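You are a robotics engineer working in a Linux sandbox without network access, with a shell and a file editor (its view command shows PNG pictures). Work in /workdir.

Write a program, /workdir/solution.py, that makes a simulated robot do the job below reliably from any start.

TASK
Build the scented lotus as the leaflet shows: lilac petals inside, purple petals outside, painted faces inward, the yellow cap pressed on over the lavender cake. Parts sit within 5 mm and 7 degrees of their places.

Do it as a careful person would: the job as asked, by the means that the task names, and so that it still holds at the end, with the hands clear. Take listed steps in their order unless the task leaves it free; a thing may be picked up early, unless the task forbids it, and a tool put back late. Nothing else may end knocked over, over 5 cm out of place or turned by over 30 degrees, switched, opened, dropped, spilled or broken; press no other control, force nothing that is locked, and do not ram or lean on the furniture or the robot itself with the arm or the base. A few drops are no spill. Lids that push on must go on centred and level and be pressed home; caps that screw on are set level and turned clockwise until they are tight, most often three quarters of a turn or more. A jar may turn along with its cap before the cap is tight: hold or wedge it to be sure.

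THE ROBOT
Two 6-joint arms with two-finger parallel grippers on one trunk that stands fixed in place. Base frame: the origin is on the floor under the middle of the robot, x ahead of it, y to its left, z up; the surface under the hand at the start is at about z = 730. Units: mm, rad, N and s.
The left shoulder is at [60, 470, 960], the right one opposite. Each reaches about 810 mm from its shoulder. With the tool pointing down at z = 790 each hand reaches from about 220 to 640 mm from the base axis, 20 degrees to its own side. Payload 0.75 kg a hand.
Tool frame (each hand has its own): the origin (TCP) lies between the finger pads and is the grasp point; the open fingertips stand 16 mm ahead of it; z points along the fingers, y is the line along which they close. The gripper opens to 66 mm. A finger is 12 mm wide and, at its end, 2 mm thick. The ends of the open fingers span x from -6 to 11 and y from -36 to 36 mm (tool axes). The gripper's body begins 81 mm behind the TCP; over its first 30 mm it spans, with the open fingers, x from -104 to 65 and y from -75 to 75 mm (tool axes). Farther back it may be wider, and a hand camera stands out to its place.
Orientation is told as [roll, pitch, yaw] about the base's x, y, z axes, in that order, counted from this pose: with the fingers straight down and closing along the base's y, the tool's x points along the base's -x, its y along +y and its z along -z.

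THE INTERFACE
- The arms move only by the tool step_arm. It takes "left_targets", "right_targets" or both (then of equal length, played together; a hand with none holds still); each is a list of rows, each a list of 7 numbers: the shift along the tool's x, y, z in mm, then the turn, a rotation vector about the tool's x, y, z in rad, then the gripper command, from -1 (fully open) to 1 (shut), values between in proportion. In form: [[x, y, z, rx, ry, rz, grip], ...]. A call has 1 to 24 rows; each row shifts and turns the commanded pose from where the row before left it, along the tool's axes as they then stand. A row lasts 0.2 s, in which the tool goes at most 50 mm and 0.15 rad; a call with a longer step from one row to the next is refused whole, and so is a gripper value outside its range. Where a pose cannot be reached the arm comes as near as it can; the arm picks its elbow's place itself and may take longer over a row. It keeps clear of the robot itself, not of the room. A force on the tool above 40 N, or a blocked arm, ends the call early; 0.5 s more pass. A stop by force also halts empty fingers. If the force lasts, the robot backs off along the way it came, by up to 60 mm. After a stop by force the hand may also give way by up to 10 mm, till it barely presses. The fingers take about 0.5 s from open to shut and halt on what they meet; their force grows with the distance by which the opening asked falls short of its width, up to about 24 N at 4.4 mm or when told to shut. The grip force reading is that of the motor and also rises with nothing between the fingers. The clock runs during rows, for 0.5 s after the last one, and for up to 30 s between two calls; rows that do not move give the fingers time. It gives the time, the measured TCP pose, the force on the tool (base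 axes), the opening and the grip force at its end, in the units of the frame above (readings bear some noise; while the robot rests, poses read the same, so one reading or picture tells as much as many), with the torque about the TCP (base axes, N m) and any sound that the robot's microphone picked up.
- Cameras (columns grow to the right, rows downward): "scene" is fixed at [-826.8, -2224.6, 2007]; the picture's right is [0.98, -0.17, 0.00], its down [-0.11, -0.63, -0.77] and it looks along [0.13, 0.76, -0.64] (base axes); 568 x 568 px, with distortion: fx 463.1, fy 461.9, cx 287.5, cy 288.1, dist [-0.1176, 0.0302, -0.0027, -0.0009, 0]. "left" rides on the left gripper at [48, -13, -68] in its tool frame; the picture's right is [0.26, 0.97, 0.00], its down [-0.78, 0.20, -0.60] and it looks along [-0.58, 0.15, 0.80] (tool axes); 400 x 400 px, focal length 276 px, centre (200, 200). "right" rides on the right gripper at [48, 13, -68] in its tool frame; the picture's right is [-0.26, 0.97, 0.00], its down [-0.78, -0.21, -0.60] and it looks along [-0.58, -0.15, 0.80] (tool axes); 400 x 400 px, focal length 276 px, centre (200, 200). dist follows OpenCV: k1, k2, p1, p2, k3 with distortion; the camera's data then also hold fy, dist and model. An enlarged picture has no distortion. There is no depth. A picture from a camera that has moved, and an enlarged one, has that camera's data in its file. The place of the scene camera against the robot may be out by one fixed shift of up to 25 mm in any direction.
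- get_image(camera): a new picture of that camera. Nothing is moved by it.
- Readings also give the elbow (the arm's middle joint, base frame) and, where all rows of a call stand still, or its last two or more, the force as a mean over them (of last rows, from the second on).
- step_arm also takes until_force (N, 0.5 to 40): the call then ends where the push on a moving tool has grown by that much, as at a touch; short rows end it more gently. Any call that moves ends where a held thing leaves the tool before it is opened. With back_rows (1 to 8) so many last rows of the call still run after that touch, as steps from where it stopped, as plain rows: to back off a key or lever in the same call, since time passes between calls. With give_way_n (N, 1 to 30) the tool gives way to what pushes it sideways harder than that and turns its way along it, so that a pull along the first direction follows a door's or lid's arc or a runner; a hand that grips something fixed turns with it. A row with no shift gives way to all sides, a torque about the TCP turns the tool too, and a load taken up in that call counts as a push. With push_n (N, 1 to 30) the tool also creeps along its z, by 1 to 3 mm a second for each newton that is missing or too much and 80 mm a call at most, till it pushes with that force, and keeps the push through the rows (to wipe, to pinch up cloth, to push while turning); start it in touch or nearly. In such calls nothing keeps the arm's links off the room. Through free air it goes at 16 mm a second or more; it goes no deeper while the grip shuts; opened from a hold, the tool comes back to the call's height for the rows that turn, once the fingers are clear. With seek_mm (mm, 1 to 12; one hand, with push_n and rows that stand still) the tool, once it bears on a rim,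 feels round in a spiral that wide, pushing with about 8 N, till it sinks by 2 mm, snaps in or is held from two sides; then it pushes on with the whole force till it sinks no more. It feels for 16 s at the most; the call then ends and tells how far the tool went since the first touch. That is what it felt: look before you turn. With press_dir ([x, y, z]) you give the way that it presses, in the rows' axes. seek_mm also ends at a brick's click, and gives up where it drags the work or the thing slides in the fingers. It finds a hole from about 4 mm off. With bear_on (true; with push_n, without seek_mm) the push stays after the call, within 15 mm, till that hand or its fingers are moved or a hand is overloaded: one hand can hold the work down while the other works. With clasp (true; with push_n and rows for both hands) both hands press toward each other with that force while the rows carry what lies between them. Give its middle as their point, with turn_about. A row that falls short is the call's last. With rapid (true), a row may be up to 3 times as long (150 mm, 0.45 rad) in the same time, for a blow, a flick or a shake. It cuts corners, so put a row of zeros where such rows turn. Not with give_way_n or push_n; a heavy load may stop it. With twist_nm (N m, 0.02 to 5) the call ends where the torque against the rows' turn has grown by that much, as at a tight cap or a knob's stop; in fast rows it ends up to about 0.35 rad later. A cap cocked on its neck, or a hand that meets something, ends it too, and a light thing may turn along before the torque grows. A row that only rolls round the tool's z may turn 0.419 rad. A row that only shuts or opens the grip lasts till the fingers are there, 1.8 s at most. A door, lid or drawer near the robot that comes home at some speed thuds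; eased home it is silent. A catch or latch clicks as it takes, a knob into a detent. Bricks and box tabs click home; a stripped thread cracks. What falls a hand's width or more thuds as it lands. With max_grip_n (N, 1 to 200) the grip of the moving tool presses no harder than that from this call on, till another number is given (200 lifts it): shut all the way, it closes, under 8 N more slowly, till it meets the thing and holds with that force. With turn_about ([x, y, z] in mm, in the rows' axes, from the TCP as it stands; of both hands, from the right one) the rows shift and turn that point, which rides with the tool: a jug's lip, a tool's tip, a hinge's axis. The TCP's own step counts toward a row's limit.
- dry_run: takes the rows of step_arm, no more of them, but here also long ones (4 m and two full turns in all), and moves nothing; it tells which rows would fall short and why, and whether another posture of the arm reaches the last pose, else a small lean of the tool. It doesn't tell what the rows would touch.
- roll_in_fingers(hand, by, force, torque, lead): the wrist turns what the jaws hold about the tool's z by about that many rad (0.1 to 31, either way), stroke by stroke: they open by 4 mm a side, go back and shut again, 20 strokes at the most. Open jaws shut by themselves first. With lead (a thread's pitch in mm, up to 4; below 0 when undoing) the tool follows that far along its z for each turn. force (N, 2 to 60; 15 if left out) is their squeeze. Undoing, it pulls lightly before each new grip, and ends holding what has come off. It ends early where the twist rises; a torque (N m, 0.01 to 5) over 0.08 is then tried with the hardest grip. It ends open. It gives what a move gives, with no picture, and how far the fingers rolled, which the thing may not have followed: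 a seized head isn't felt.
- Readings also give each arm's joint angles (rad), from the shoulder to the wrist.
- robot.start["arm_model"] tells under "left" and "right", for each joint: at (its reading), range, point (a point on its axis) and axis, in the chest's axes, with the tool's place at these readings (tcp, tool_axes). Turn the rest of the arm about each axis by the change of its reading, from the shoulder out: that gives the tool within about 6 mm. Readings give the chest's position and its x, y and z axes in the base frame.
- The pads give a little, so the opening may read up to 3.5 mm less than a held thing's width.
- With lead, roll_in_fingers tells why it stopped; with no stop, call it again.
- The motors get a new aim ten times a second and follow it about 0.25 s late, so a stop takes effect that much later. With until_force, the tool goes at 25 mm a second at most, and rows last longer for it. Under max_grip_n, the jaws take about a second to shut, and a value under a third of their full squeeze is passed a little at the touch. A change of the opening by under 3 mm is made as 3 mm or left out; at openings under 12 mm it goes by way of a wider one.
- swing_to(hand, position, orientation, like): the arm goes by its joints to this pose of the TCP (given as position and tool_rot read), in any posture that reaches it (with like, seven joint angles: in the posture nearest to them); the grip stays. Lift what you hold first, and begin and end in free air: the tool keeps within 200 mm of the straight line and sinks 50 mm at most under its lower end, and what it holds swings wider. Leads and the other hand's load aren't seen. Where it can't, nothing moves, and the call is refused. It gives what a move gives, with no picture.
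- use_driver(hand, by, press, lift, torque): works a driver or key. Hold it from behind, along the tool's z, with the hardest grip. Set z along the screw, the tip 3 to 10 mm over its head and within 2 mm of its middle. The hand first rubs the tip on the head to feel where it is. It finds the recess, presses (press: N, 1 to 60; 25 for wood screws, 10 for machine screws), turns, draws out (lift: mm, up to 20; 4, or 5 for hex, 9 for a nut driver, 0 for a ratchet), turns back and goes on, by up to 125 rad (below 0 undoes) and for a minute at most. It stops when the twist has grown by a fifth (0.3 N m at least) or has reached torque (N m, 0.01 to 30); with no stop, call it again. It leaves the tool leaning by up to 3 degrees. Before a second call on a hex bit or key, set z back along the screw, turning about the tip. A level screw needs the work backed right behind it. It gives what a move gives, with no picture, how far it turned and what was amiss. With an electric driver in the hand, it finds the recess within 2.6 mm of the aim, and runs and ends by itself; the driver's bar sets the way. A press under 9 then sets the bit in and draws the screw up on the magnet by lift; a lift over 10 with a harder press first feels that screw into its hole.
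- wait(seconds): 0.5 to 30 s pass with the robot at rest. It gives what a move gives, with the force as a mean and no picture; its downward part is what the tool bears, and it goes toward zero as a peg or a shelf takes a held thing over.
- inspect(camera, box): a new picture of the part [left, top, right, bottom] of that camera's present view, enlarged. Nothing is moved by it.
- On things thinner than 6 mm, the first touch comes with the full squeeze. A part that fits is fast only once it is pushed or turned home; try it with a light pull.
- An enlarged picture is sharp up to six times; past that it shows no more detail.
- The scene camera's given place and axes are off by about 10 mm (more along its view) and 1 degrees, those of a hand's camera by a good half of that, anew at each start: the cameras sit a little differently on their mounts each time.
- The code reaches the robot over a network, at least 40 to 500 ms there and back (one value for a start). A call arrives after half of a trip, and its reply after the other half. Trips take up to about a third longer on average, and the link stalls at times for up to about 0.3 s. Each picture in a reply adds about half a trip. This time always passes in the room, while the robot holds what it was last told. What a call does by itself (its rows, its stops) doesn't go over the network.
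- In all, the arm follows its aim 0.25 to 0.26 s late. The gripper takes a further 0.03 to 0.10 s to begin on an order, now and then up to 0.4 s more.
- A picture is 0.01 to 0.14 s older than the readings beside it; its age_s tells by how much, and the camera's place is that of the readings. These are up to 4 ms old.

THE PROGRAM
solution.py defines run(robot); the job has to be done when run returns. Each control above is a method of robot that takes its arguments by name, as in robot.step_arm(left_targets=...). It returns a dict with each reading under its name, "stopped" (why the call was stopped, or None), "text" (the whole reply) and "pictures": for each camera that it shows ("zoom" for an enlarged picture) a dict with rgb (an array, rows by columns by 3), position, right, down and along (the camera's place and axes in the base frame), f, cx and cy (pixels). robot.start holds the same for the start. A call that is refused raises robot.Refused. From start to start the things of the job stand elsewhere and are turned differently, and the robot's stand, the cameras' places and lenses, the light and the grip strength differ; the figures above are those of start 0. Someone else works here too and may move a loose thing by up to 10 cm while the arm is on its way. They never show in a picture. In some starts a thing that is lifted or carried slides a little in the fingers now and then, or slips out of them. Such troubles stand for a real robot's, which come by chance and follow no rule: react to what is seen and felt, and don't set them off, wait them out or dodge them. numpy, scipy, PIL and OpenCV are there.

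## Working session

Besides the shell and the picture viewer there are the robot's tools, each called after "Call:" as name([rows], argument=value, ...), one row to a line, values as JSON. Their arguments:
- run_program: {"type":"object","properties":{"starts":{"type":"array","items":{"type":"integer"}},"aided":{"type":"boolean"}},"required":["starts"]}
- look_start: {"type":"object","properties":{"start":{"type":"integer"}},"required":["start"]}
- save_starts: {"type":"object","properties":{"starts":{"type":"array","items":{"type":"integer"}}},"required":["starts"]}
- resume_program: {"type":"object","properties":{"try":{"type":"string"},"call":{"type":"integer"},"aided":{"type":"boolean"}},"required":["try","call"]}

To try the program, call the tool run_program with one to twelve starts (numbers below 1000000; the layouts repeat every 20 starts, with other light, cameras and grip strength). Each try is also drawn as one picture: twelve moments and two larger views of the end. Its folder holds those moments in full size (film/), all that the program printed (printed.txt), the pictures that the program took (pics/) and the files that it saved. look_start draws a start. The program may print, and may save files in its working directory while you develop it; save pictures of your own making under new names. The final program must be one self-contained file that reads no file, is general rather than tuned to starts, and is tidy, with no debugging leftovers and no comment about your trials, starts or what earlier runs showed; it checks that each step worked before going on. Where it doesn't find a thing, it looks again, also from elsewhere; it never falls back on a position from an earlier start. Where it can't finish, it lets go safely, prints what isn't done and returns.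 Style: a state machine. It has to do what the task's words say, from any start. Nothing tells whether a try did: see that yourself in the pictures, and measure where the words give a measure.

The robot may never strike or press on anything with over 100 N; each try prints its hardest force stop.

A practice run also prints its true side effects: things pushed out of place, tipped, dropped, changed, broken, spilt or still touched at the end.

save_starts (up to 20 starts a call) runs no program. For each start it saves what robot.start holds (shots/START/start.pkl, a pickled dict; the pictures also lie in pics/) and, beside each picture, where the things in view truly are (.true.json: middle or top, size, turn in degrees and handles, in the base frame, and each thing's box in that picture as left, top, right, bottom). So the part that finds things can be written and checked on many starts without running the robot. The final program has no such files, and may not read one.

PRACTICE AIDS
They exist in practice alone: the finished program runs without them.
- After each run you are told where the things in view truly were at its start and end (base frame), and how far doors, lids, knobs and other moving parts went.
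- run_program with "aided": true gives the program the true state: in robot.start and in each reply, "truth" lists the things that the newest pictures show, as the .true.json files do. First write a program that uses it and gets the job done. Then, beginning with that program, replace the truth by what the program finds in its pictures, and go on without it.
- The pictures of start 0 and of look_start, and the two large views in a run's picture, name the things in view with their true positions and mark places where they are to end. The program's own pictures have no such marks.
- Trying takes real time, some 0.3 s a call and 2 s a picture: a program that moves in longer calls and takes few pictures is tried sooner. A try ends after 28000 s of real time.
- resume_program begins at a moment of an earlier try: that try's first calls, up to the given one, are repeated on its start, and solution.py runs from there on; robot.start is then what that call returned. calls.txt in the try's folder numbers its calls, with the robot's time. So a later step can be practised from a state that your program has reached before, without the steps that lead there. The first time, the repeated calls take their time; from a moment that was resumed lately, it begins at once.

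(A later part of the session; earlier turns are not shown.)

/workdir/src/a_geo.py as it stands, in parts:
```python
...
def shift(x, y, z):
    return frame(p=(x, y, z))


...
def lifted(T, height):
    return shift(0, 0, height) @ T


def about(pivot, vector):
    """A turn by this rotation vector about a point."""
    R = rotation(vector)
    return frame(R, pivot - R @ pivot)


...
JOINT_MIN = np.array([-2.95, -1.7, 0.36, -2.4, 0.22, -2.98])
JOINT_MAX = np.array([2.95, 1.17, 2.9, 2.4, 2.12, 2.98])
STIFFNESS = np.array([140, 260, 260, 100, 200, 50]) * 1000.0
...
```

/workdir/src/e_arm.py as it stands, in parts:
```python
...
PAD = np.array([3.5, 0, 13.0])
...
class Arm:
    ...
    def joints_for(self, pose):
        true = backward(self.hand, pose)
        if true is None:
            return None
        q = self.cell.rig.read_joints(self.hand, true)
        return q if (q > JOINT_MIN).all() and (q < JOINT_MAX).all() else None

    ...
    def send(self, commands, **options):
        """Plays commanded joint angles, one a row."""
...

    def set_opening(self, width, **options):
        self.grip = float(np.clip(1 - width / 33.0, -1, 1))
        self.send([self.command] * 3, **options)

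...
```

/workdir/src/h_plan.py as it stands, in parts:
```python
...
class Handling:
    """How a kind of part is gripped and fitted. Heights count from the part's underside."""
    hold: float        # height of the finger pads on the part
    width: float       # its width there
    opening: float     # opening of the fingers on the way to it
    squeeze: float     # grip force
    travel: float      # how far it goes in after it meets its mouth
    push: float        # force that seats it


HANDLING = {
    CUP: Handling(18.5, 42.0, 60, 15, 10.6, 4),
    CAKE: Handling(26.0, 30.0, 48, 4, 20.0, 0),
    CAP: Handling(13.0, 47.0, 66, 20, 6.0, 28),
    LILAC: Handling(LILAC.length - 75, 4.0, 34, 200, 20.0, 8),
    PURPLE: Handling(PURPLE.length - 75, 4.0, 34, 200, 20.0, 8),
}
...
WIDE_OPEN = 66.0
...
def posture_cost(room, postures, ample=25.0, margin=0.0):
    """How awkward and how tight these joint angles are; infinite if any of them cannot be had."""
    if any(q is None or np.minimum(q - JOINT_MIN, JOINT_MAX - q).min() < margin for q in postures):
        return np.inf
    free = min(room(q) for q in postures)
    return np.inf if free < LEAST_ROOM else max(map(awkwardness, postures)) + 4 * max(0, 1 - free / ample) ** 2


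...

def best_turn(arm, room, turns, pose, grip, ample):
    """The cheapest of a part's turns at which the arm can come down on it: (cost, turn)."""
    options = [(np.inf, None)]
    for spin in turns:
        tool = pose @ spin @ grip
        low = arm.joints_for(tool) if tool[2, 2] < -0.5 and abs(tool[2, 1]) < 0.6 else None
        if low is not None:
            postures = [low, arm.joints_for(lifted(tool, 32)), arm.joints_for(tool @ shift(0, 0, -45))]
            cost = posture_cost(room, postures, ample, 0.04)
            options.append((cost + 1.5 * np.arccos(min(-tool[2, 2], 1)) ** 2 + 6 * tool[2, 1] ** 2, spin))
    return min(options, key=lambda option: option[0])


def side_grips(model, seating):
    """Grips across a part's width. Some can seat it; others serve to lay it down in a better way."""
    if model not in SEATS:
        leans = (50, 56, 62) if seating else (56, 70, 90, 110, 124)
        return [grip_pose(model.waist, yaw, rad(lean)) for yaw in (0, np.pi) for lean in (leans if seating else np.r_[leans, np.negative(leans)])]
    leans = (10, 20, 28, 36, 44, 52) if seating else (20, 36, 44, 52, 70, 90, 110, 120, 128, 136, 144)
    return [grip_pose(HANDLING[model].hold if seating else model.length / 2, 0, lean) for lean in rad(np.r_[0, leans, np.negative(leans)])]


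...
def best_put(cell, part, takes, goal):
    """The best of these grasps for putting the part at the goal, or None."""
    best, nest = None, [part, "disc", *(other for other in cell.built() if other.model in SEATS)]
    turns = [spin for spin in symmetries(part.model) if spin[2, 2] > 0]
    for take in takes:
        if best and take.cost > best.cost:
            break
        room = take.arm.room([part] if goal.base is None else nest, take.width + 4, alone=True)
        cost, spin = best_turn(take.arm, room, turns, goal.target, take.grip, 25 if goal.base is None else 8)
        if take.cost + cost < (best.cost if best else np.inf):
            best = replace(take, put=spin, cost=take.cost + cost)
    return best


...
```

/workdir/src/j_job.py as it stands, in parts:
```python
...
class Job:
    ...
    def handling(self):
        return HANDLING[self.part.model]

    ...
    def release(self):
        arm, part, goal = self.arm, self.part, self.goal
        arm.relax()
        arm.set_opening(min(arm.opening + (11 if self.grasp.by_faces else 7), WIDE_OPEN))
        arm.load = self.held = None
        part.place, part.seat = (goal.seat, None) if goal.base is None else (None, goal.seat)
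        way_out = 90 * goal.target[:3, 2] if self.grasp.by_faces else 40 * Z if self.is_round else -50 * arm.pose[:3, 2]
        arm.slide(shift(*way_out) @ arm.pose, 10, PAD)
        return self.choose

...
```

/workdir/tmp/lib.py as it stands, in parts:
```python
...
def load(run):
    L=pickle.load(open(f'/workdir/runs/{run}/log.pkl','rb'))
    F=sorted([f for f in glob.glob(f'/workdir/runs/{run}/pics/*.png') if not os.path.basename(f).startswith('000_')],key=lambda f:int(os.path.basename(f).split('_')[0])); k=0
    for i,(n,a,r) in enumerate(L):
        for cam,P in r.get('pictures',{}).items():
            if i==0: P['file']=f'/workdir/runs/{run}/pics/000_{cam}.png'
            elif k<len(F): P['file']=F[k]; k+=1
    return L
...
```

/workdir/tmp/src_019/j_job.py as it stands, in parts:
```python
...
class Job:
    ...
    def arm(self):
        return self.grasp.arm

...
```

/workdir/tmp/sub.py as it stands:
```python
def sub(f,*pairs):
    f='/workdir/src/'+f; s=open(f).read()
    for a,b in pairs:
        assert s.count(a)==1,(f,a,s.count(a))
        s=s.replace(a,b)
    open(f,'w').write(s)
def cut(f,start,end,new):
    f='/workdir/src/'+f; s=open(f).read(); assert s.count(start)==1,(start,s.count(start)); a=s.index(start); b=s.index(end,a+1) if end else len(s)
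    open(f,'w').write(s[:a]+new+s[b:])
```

```bash
cd /workdir && f(){ awk -v a=$2 -v b=$3 '$1>=a && $1<=b' runs/025_start$1/trace.txt | grep -v "posture\|== \|held again\|held final" | cut -c1-130; echo; }; f 130 60 98; f 131 68 100; f 134 60 86;  f 134 112 140
```

```text
62 grip 39.90 12.90
67 base 0.77 630 [ 0.7 -1.4 -0.8 -0.2 -0.1 -0.1]
67 held 0.80 535 [-1.4  0.1  1.6 -0.5  0.9  0.2]
67 offset [ 1.6  1.9 27.4] [-1.1 -0.7 -0.1]
68 lower 15.10 0.00 [-0.1  0.5 16.3] [ 1.3 -2.3  3.2] 39.90 None
68 mouth [-0.1  0.5 16.3]
69 lower 2.60 0.00 [ 1.  -1.3  6.8] [-3.   4.5  6.7] 39.90 None
70 lower -2 0 [ 0.9 -0.9  5.8] [-4.3  4.  11. ] 39.90 None
71 lower -2 4 [0.3 0.3 2.4] [-5.6  4.5  9.1] 40.20 None
73 base 0.78 593 [ 0.8  0.2  0.4 -0.2 -0.2 -0. ]
73 held 0.81 498 [-3.  -0.4 -0.5  2.  -8.3 -0.8]
73 pressed [ 2.  -0.4  3. ] [-8.5  2.5 56.3]
77 base 0.77 674 [-0.4 -0.4 -0.1 -0.2 -0.2  0. ]
77 held 0.82 557 [ 1.  -0.2 -0.8  0.1  3.1  0. ]
77 offset [-2.9  0.1 27.9] [ 0.3 -3.3  0.1]
78 lower 15.10 0.00 [-0.4  0.8 15.8] [ 1.1 -1.1  3. ] 40.20 None
78 mouth [-0.4  0.8 15.8]
79 lower 2.60 0.00 [ 0.6 -1.5  6.4] [-6.2  9.4  4.4] 40.20 None
80 lower -2 0 [ 0.8 -1.8  5.8] [-8.4  9.4  9.3] 39.90 None
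81 lower -2 4 [ 1.1 -1.7  5.6] [-8.1  8.4 12.8] 40.20 None
83 base 0.78 613 [ 0.  -0.9  0.1 -0.2 -0.4 -0.1]
83 held 0.81 488 [-1.2 -0.2 -0.6  1.7 -3.1 -0.7]
83 pressed [ 1.9 -1.1  6.4] [-3.1  2.4 56.9]
87 base 0.77 658 [ 0.1  0.7 -1.3 -0.1 -0.2  0.2]
87 held 0.80 564 [-1.  -0.2 -0.4  0.5 -3.9 -0.2]
87 offset [-1.2 -0.6 27.2] [1.  3.7 0.1]
88 lower 15.10 0.00 [-2.1  0.5 13.8] [-8.2 11.2  1.2] 40.20 None
89 mouth [-0.3 -0.6 14.4]
90 lower 2.60 0.00 [-0.1  0.3  2.4] [ 3.  -3.   3.6] 40.20 None
91 lower -2 0 [ 0.3 -0.1  1. ] [-9.9 12.5  3.4] 40.20 None
92 lower -2 4 [ 1.4 -0.3  1.3] [-2.3  4.   7. ] 40.20 None
94 base 0.80 610 [ 0.6 -0.1 -0.4 -0.2 -0.3 -0. ]
94 held 0.81 507 [-0.8  0.2  0.5 -0.3 -1.1  0. ]
94 pressed [ 1.5 -0.   0.1] [-1. -0. 57.]

71 base 0.78 772 [ 2.  -0.2 -1.1 -0.1 -0.2 -0. ]
71 held 0.83 606 [-0.3  0.1  0.2  0.1  0.   0.1]
71 offset [ 1.1  1.8 25. ] [-0.4 -0.  -0.2]
72 lower 15.10 0.00 [-1.3 -0.8 15.4] [-0.9 -2.7  2.6] 40.60 None
73 mouth [ 0.6 -1.3 13.6]
74 lower 2.60 0.00 [-1.8  1.6  3.3] [-0.6  2.7  7.7] 40.60 None
75 lower -2 0 [-1.7 -0.2  2.8] [-0.5  3.5  8.4] 40.60 None
76 lower -2 4 [-1.7 -1.5  0.8] [ 6.8 18.  11. ] 40.20 None
78 base 0.78 538 [ 0.3 -1.  -0.8 -0.2 -0.2 -0.1]
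78 held 0.77 545 [-0.1 -0.7 -4.1  0.9  0.5  0.2]
78 pressed [-0.2 -0.3  5.2] [-1.4  0.  57. ]
82 base 0.78 709 [-0.2 -0.3 -1.  -0.3 -0.3  0. ]
82 held 0.77 578 [ 0.1  0.2 -0.  -0.6  0.5 -0.1]
82 offset [ 1.6  1.4 22.6] [ 0.1 -0.6  0.1]
83 lower 15.10 0.00 [-1.1 -2.9 17. ] [2.6 4.6 2.1] 40.20 None
84 mouth [ 0.4 -0.3 14.3]
85 lower 2.60 0.00 [-0.8 -3.  10.2] [3.9 6.4 8.2] 40.20 None
89 base 0.78 720 [-0.6  0.9 -1.9 -0.1 -0.1 -0. ]
89 held 0.78 574 [-0.6  0.2  0.3 -0.5 -0.  -0.1]
89 offset [-2.3  0.2 25.9] [1.4 1.  0.2]
90 lower 15.10 0.00 [ 1.1 -0.7 14.7] [ 6.  12.7  0.8] 40.20 None
92 mouth [ 0.3 -0.7 14.7]
93 lower 2.60 0.00 [-0.4 -1.2  4.5] [ 0.4 -0.1  6.2] 40.20 None
94 lower -2 0 [ 0.7 -2.7  1.5] [-2.3 -1.9 12.8] 40.20 None
95 lower -2 4 [ 0.8 -2.5  2. ] [-1.8 -7.  12.2] 40.20 None
97 base 0.78 510 [ 0.6 -0.2 -1.  -0.1 -0.1  0. ]
97 held 0.81 537 [-2.1  0.1  0.8  0.8 -0.5  0.1]
97 pressed [0.  0.  0.1] [-0.3 -0.7 57. ]

60 loose 0.81 698 [ 1.  -0.   0.5  0.5 -0.   0. ] [522.4 263.4 752.6]
62 grip 40.50 14.80
67 base 0.73 645 [-0.2 -0.9 -0.9  0.1  0.2 -0.1]
67 held 0.78 538 [ 0.2  0.2 -0.4  0.1  0.4 -0. ]
67 offset [-0.7  2.8 25.8] [-0.1 -0.3  0.4]
68 lower 15.10 0.00 [-0.  -3.7 18.8] [1.3 2.1 2.8] 40.50 None
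70 mouth [ 0.9 -0.6 15.7]
71 lower 2.60 0.00 [-1.5 -2.6  8.5] [ 0.6 -0.2  5.8] 40.50 None
75 base 0.74 610 [-0.1  0.6 -1.   0.2  0.3 -0.1]
75 held 0.78 540 [-0.1  0.1  0.1 -0.1 -0.5  0.1]
75 offset [-1.8 -1.2 26.5] [ 0.9  0.5 -0.3]
76 lower 15.10 0.00 [ 1.4 -0.7 15.6] [1.7 7.9 2.3] 40.50 None
78 mouth [ 1.4  1.6 10.8]
79 lower 2.60 0.00 [ 0.2 -1.   5.2] [-0.3 -1.1  2.4] 40.50 None
80 lower -2 0 [-0.9 -2.3  1.9] [ 4.8 14.6  2.9] 40.50 None
81 lower -2 4 [ 0.6 -0.8 -2.6] [ -3.9 -13.7   8.9] 40.50 None
83 base 0.73 570 [ 1.  -0.5 -1.4  0.1  0.1  0.1]
83 held 0.78 458 [-2.7  0.1 -1.5  0.1 -1.2  0. ]
83 pressed [-0.5 -0.8  0.3] [ 0.6  0.9 57. ]

115 lookout True [-0.  -0.7  0.7] -0.93
117 base 0.69 859 [-0.1  0.1 -0.8  0.1  0.1 -0.1]
118 base 0.67 456 [0.1 0.4 0.6 0.2 0.1 0.1]
118 held 0.62 145 [ 2.5  0.  -0.3  0.   0.3  0. ]
118 offset [-2.6  1.9 37.8] [ 0.1 -0.2 -0.3]
119 lower 24.50 0.00 [-1.3 -0.4 24. ] [3.9 4.5 4.5] 3.00 None
120 mouth [-0.8  0.1 24.2]
121 lower 12.00 0.00 [-4.9 -2.1 16.8] [ 7.1  9.5 15.1] 3.20 None
125 base 0.67 856 [-0.8 -0.8 -1.5  0.1  0.2 -0.1]
126 base 0.66 448 [ 0.6  1.1 -0.4  0.2  0.2  0.2]
126 held 0.65 146 [ 2.2  0.  -0.8 -0.   1.7  0. ]
126 offset [ 2.3  1.  36.6] [-0.1 -0.7  1.1]
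127 lower 24.50 0.00 [-0.7 -0.2 23.9] [3.4 3.8 4.4] 3.00 None
127 mouth [-0.7 -0.2 23.9]
128 lower 12.00 0.00 [-6.4 -5.8 20.3] [ 6.7  8.  17.7] 3.20 None
132 base 0.67 841 [ 0.6  0.1 -1.5  0.1  0.1  0.1]
133 base 0.66 449 [0.6 0.7 0.4 0.2 0.2 0.1]
133 held 0.59 146 [ 4.4  0.  -1.1  0.   4.   0. ]
133 offset [ 1.1  4.1 36.4] [ 0.6 -3.2  2.1]
134 lower 24.50 0.00 [ 0.8  0.4 23.8] [-1.5 -0.9  2.2] 3.00 None
134 mouth [ 0.8  0.4 23.8]
135 lower 12.00 0.00 [-0.2 -0.5 11. ] [3.7 4.8 5.6] 3.00 None
136 lower -2 0 [-2.  -0.2  0.5] [ 7.2 10.4 14.7] 3.00 None
137 lower -2 4 [-1.9 -1.3  0.1] [ 8.4 10.3 18.9] 3.00 None
138 lower -2 8 [-1.7 -1.2  0.1] [-1.9 -0.4 20.5] 3.00 None
140 base 0.69 695 [ 0.3 -1.  -1.3 -0.   0.2 -0.1]
```

```bash
cd /workdir && cat tmp/plan1.py && python3 - <<'E'
exec(open('tmp/sub.py').read())
sub('h_plan.py',
('''def best_turn(arm, room, turns, pose, grip, ample):
    """The cheapest of a part's turns at which the arm can come down on it: (cost, turn)."""''',
'''def best_turn(arm, room, turns, pose, grip, ample, tilts=()):
    """The cheapest of a part's turns at which the arm can come down on it, also tilted in the fingers: (cost, turn)."""'''),
('''        if low is not None:
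            postures''','''        if low is not None and all(arm.joints_for(tool @ about(PAD, tilt * Y) @ shift(0, 0, 3)) is not None for tilt in tilts):
            postures'''),
('''25 if goal.base is None else 8)''','''25 if goal.base is None else 8, (-0.07, 0.07))'''),
('''    push: float        # force that seats it
''','''    push: float        # force that seats it
    let_go: float      # how far the fingers open to let it go
'''),
('10.6, 4)','10.6, 4, 7)'),('20.0, 0)','20.0, 0, 13)'),('6.0, 28)','6.0, 28, 11)'),
('LILAC.length - 75, 4.0, 34, 200, 20.0, 8)','LILAC.length - 75, 4.0, 34, 200, 20.0, 8, 11)'),
('PURPLE.length - 75, 4.0, 34, 200, 20.0, 8)','PURPLE.length - 75, 4.0, 34, 200, 20.0, 8, 11)'))
sub('j_job.py',('arm.set_opening(min(arm.opening + (11 if self.grasp.by_faces else 7), WIDE_OPEN))','arm.set_opening(min(arm.opening + self.handling.let_go, self.grasp.opening))'))
sub('e_arm.py',('self.send([self.command] * 3, **options)','self.send([self.command] * 4)'),('def set_opening(self, width, **options):','def set_opening(self, width):'))
E
grep -n "set_opening" src/*.py | grep -v def; time python3 tmp/plan1.py
```

```text
exec(open('/workdir/tmp/lib.py').read())
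import time
LAY={0:((455,189),(514,219),(329,-321)),1:((314,340),(349,220),(465,-132)),2:((506,282),(584,333),(472,-75)),3:((288,85),(363,182),(575,-206)),4:((394,392),(509,197),(460,-181)),5:((596,365),(446,266),(382,-109)),6:((518,260),(654,215),(562,186)),7:((329,434),(593,223),(550,-208)),8:((361,367),(593,341),(295,4)),9:((399,386),(495,474),(450,-136)),10:((351,226),(317,29),(563,-154)),11:((347,142),(419,289),(582,-189)),12:((485,452),(498,228),(449,-197)),13:((522,252),(304,-32),(403,-139)),14:((525,261),(730,375),(589,-140)),15:((581,316),(504,431),(477,-169)),16:((353,-134),(539,278),(362,-347)),17:((455,505),(588,440),(313,-8)),18:((362,400),(556,298),(371,-134)),19:((517,263),(400,200),(563,-192))}
OFF={2:(50,50),11:(50,50),5:(0,50),7:(0,50),6:(100,0),14:(100,0),9:(50,0),17:(50,100)}
def lying(m,p,a,roll=0): return shift(*p)@turn(Z,a)@turn(Y,np.pi/2)@turn(Z,roll)@shift(*-m.middle)
def mk(s):
    c=Cell(FakeRobot(pickle.load(open('shots/0/start.pkl','rb')))); c.unseen=0
    o=np.array([*OFF.get(s,(0,0)),0]); c.base=shift(*(o+[465,30,739])); c.lay_out(c.base[:3,3])
    for p,x in zip(c.parts,LAY[s]): p.place=shift(*x,739)
    if s in(9,14): c.parts[1].place=lying(CAKE,(*LAY[s][1],745),rad(84 if s==9 else 6))
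    for i in range(5): c.add_petal(LILAC,shift(*(o+[307+60*i,255+37*i,743]))); c.add_petal(PURPLE,shift(*(o+[306+60*i,-195-37*i,743])))
    return c
def tell(c,p,pl):
    if not pl: return 'NONE'
    g,goal=pl; q=g.arm.joints_for(c.pose(p)@g.take@g.grip)
    return f'{g.arm.hand[0]} lean {np.degrees(np.arctan2(-g.grip[0,2],-g.grip[2,2])):3.0f} op {g.opening:.0f} cost {g.cost:.1f} room {g.arm.room([p],g.opening,True)(q):2.0f}'+('' if goal.base is not None else f' relay {goal.seat[:3,3].round()} {goal.seat[:3,2].round(1)}')
if __name__=='__main__':
  for s in range(20):
    c=mk(s); out=[]; t0=time.time()
    for p in c.parts[:3]:
        goal=Goal(SEATS[p.model],c.base); pl=plan_across(c,p,p.place,[goal]); out.append(tell(c,p,pl))
        if not pl:
            k=c.parts[7]; g,to=plan_by_faces(c,k,parking_goals(c,k)[::2]); k.place=k.holder=None; k.seat=to.seat; out.append(f'park {to.seat[:2,3]} {g.cost:.1f}'); out.append(tell(c,p,plan_across(c,p,p.place,[goal])))
        p.seat=SEATS[p.model]; p.fitted=True
    print(s,*out,round(time.time()-t0,1),sep=' | ')
src/e_arm.py:247:        self.set_opening(min(self.opening + 12, 66))
src/j_job.py:64:            arm.set_opening(opening)
src/j_job.py:320:        arm.set_opening(SOCKET_OPENING)
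src/j_job.py:524:        arm.set_opening(min(arm.opening + self.handling.let_go, self.grasp.opening))
src/j_job.py:592:                arm.set_opening(min(arm.opening + 12, WIDE_OPEN))
0 | l lean -10 op 60 cost 1.2 room 21 | l lean -10 op 48 cost 0.1 room 28 | r lean -20 op 66 cost 1.4 room 14 | 10.4
1 | l lean  10 op 60 cost 2.2 room 17 | l lean -28 op 48 cost 1.2 room 20 | r lean -20 op 66 cost 1.3 room 14 | 9.1
2 | l lean  10 op 60 cost 1.2 room 20 | l lean -10 op 48 cost 0.1 room 24 | l lean -36 op 66 cost 3.2 room 10 | 8.9
3 | l lean  10 op 60 cost 1.2 room 20 | l lean  10 op 48 cost 0.2 room 28 | r lean -20 op 66 cost 1.2 room 14 | 9.2
4 | l lean -20 op 60 cost 1.7 room 18 | l lean -10 op 48 cost 0.1 room 28 | r lean -20 op 66 cost 1.3 room 14 | 9.6
5 | l lean -20 op 60 cost 2.4 room 12 | l lean  -0 op 48 cost 0.0 room 29 | l lean  28 op 66 cost 2.1 room 13 | 10.2
6 | NONE | park [-20.5  63.1] 1.9 | NONE | l lean -28 op 48 cost 0.8 room 27 | l lean -28 op 66 cost 2.1 room 14 | 33.8
7 | l lean -10 op 60 cost 1.3 room 21 | l lean  10 op 48 cost 0.4 room 21 | r lean  36 op 66 cost 4.6 room  4 | 6.4
8 | l lean  10 op 60 cost 2.2 room 17 | l lean -10 op 48 cost 1.5 room 13 | l lean -10 op 66 cost 0.7 room 15 | 8.3
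9 | l lean -20 op 60 cost 1.6 room 20 | l lean -90 op 48 cost 2.0 room  9 relay [540. 230. 754.] [1. 0. 0.] | r lean  28 op 66 cost 1.9 room 13 | 7.7
10 | l lean -28 op 60 cost 2.4 room 19 | l lean -10 op 48 cost 0.1 room 24 | r lean -20 op 66 cost 1.2 room 14 | 8.7
11 | l lean  10 op 60 cost 1.2 room 20 | l lean  20 op 48 cost 0.9 room 17 | r lean  20 op 55 cost 6.0 room  4 relay [ 555. -120.  739.] [0. 0. 1.] | 9.8
12 | l lean  10 op 60 cost 1.4 room 19 | l lean -10 op 48 cost 0.1 room 28 | r lean  20 op 66 cost 1.3 room 14 | 8.0
13 | l lean -10 op 60 cost 1.1 room 21 | l lean -10 op 48 cost 0.1 room 28 | r lean -20 op 66 cost 1.3 room 14 | 9.8
14 | NONE | park [-20.5  63.1] 1.9 | NONE | l lean -120 op 38 cost 6.3 room  5 relay [390. 130. 754.] [1. 0. 0.] | r lean -44 op 66 cost 3.9 room 12 | 45.1
15 | l lean -20 op 60 cost 2.2 room 14 | l lean -28 op 48 cost 1.4 room 20 | r lean -20 op 66 cost 1.3 room 14 | 7.7
16 | r lean -20 op 60 cost 2.1 room 15 | l lean -10 op 48 cost 0.1 room 28 | r lean -20 op 66 cost 1.4 room 14 | 8.9
17 | l lean  -0 op 60 cost 1.2 room 18 | l lean -20 op 48 cost 1.2 room 16 | l lean  -0 op 66 cost 0.6 room 16 | 8.8
18 | l lean  10 op 60 cost 1.5 room 20 | l lean  10 op 48 cost 0.3 room 25 | r lean  20 op 66 cost 1.3 room 14 | 8.5
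19 | l lean -10 op 60 cost 1.1 room 21 | l lean  10 op 48 cost 0.2 room 28 | r lean -20 op 66 cost 1.2 room 14 | 8.2
real	3m57.633s
user	3m51.696s
sys	0m5.852s
```

```bash
cd /workdir && python3 - <<'E'
import pickle
s=pickle.load(open('shots/0/start.pkl','rb'))
for j in s['arm_model']['left']['joints'] if isinstance(s['arm_model']['left'],dict) and 'joints' in s['arm_model']['left'] else [s['arm_model']['left']]: print(j)
E
```

```text
{'at': [0.67823, 0.01082, 0.0, 1.46643, -0.0007, 1.67534, 0.67789], 'range': [[-3.05433, 3.05433], [-1.81514, 1.22173], [0.0, 0.0], [0.03491, 3.10669], [-3.05433, 3.05433], [-1.8326, 2.19911], [-3.05433, 3.05433]], 'point': [[60.0, 470.0, -48.0], [60.0, 470.0, 0.0], [60.0, 470.0, 0.0], [108.9, 430.6, 299.3], [264.0, 305.7, 318.0], [341.5, 243.2, 327.3], [340.6, 244.0, 222.6]], 'axis': [[0.0, 0.0, -1.0], [0.6274, 0.7787, 0.0], [0.0, 0.0, 0.0], [0.6274, 0.7787, 0.0], [-0.7753, 0.6246, -0.0933], [0.6273, 0.7788, 0.0006], [0.0082, -0.0075, 0.9999]], 'slides': [False, False, False, False, False, False, False], 'tcp': [339.9, 244.7, 127.6], 'tool_axes': [[-1.0, -0.0005, 0.0074], [-0.0005, 1.0, 0.0075], [-0.0074, 0.0075, -0.9999]]}
```

```bash
cd /workdir && python3 - <<'E'
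exec(open('tmp/sub.py').read())
sub('a_geo.py',('2.95, 1.17, 2.9','2.95, 1.195, 2.9'))
cut('h_plan.py','def best_turn(','def side_grips(','''def best_turn(arm, room, turns, pose, grip, ample):
    """The cheapest of a part's turns at which the arm can come down on it, with reach to spare for a tilt: (cost, turn)."""
    options = [(np.inf, None)]
    for spin in turns:
        tool = pose @ spin @ grip
        low = arm.joints_for(tool) if tool[2, 2] < -0.5 and abs(tool[2, 1]) < 0.6 else None
        if low is not None:
            postures = [low, arm.joints_for(lifted(tool, 32)), arm.joints_for(tool @ shift(0, 0, -45))]
            cost = posture_cost(room, postures, ample, 0.04)
            cost += sum(arm.joints_for(tool @ about(PAD, tilt * Y)) is None for tilt in (-0.09, -0.06, -0.03, 0.03, 0.06, 0.09))
            options.append((cost + 1.5 * np.arccos(min(-tool[2, 2], 1)) ** 2 + 6 * tool[2, 1] ** 2, spin))
    return min(options, key=lambda option: option[0])


''')
sub('h_plan.py',('25 if goal.base is None else 8, (-0.07, 0.07))','25 if goal.base is None else 8)'))
E
sed -i 's/for s in range(20):/for s in map(int,sys.argv[1:]):/' tmp/plan1.py; (python3 tmp/plan1.py 6 2 7 5 > tmp/o1.txt & python3 tmp/plan1.py 14 11 9 > tmp/o2.txt; wait); cat tmp/o1.txt tmp/o2.txt; ./build.sh
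```

```text
6 | l lean -28 op 60 cost 4.3 room 19 | l lean -28 op 48 cost 0.8 room 27 | l lean -28 op 66 cost 1.8 room 14 | 9.7
2 | l lean  10 op 60 cost 1.2 room 20 | l lean -10 op 48 cost 0.1 room 24 | l lean -36 op 66 cost 3.1 room 10 | 12.2
7 | l lean -10 op 60 cost 1.3 room 21 | l lean  10 op 48 cost 0.4 room 21 | r lean  36 op 66 cost 4.5 room  4 | 8.8
5 | l lean -20 op 60 cost 2.4 room 12 | l lean  -0 op 48 cost 0.0 room 29 | l lean  28 op 66 cost 2.0 room 13 | 12.1
14 | l lean -28 op 60 cost 4.5 room 14 | NONE | park [-20.5  63.1] 1.8 | l lean -120 op 38 cost 7.2 room  5 relay [390. 130. 754.] [1. 0. 0.] | r lean -44 op 66 cost 3.7 room 12 | 9.1
11 | l lean  10 op 60 cost 1.2 room 20 | l lean  20 op 48 cost 0.9 room 17 | r lean -36 op 66 cost 7.4 room  5 | 11.1
9 | l lean -20 op 60 cost 1.6 room 20 | l lean -90 op 48 cost 2.0 room  9 relay [540. 230. 754.] [1. 0. 0.] | r lean  28 op 66 cost 1.9 room 13 | 9.7
2339 solution.py
```

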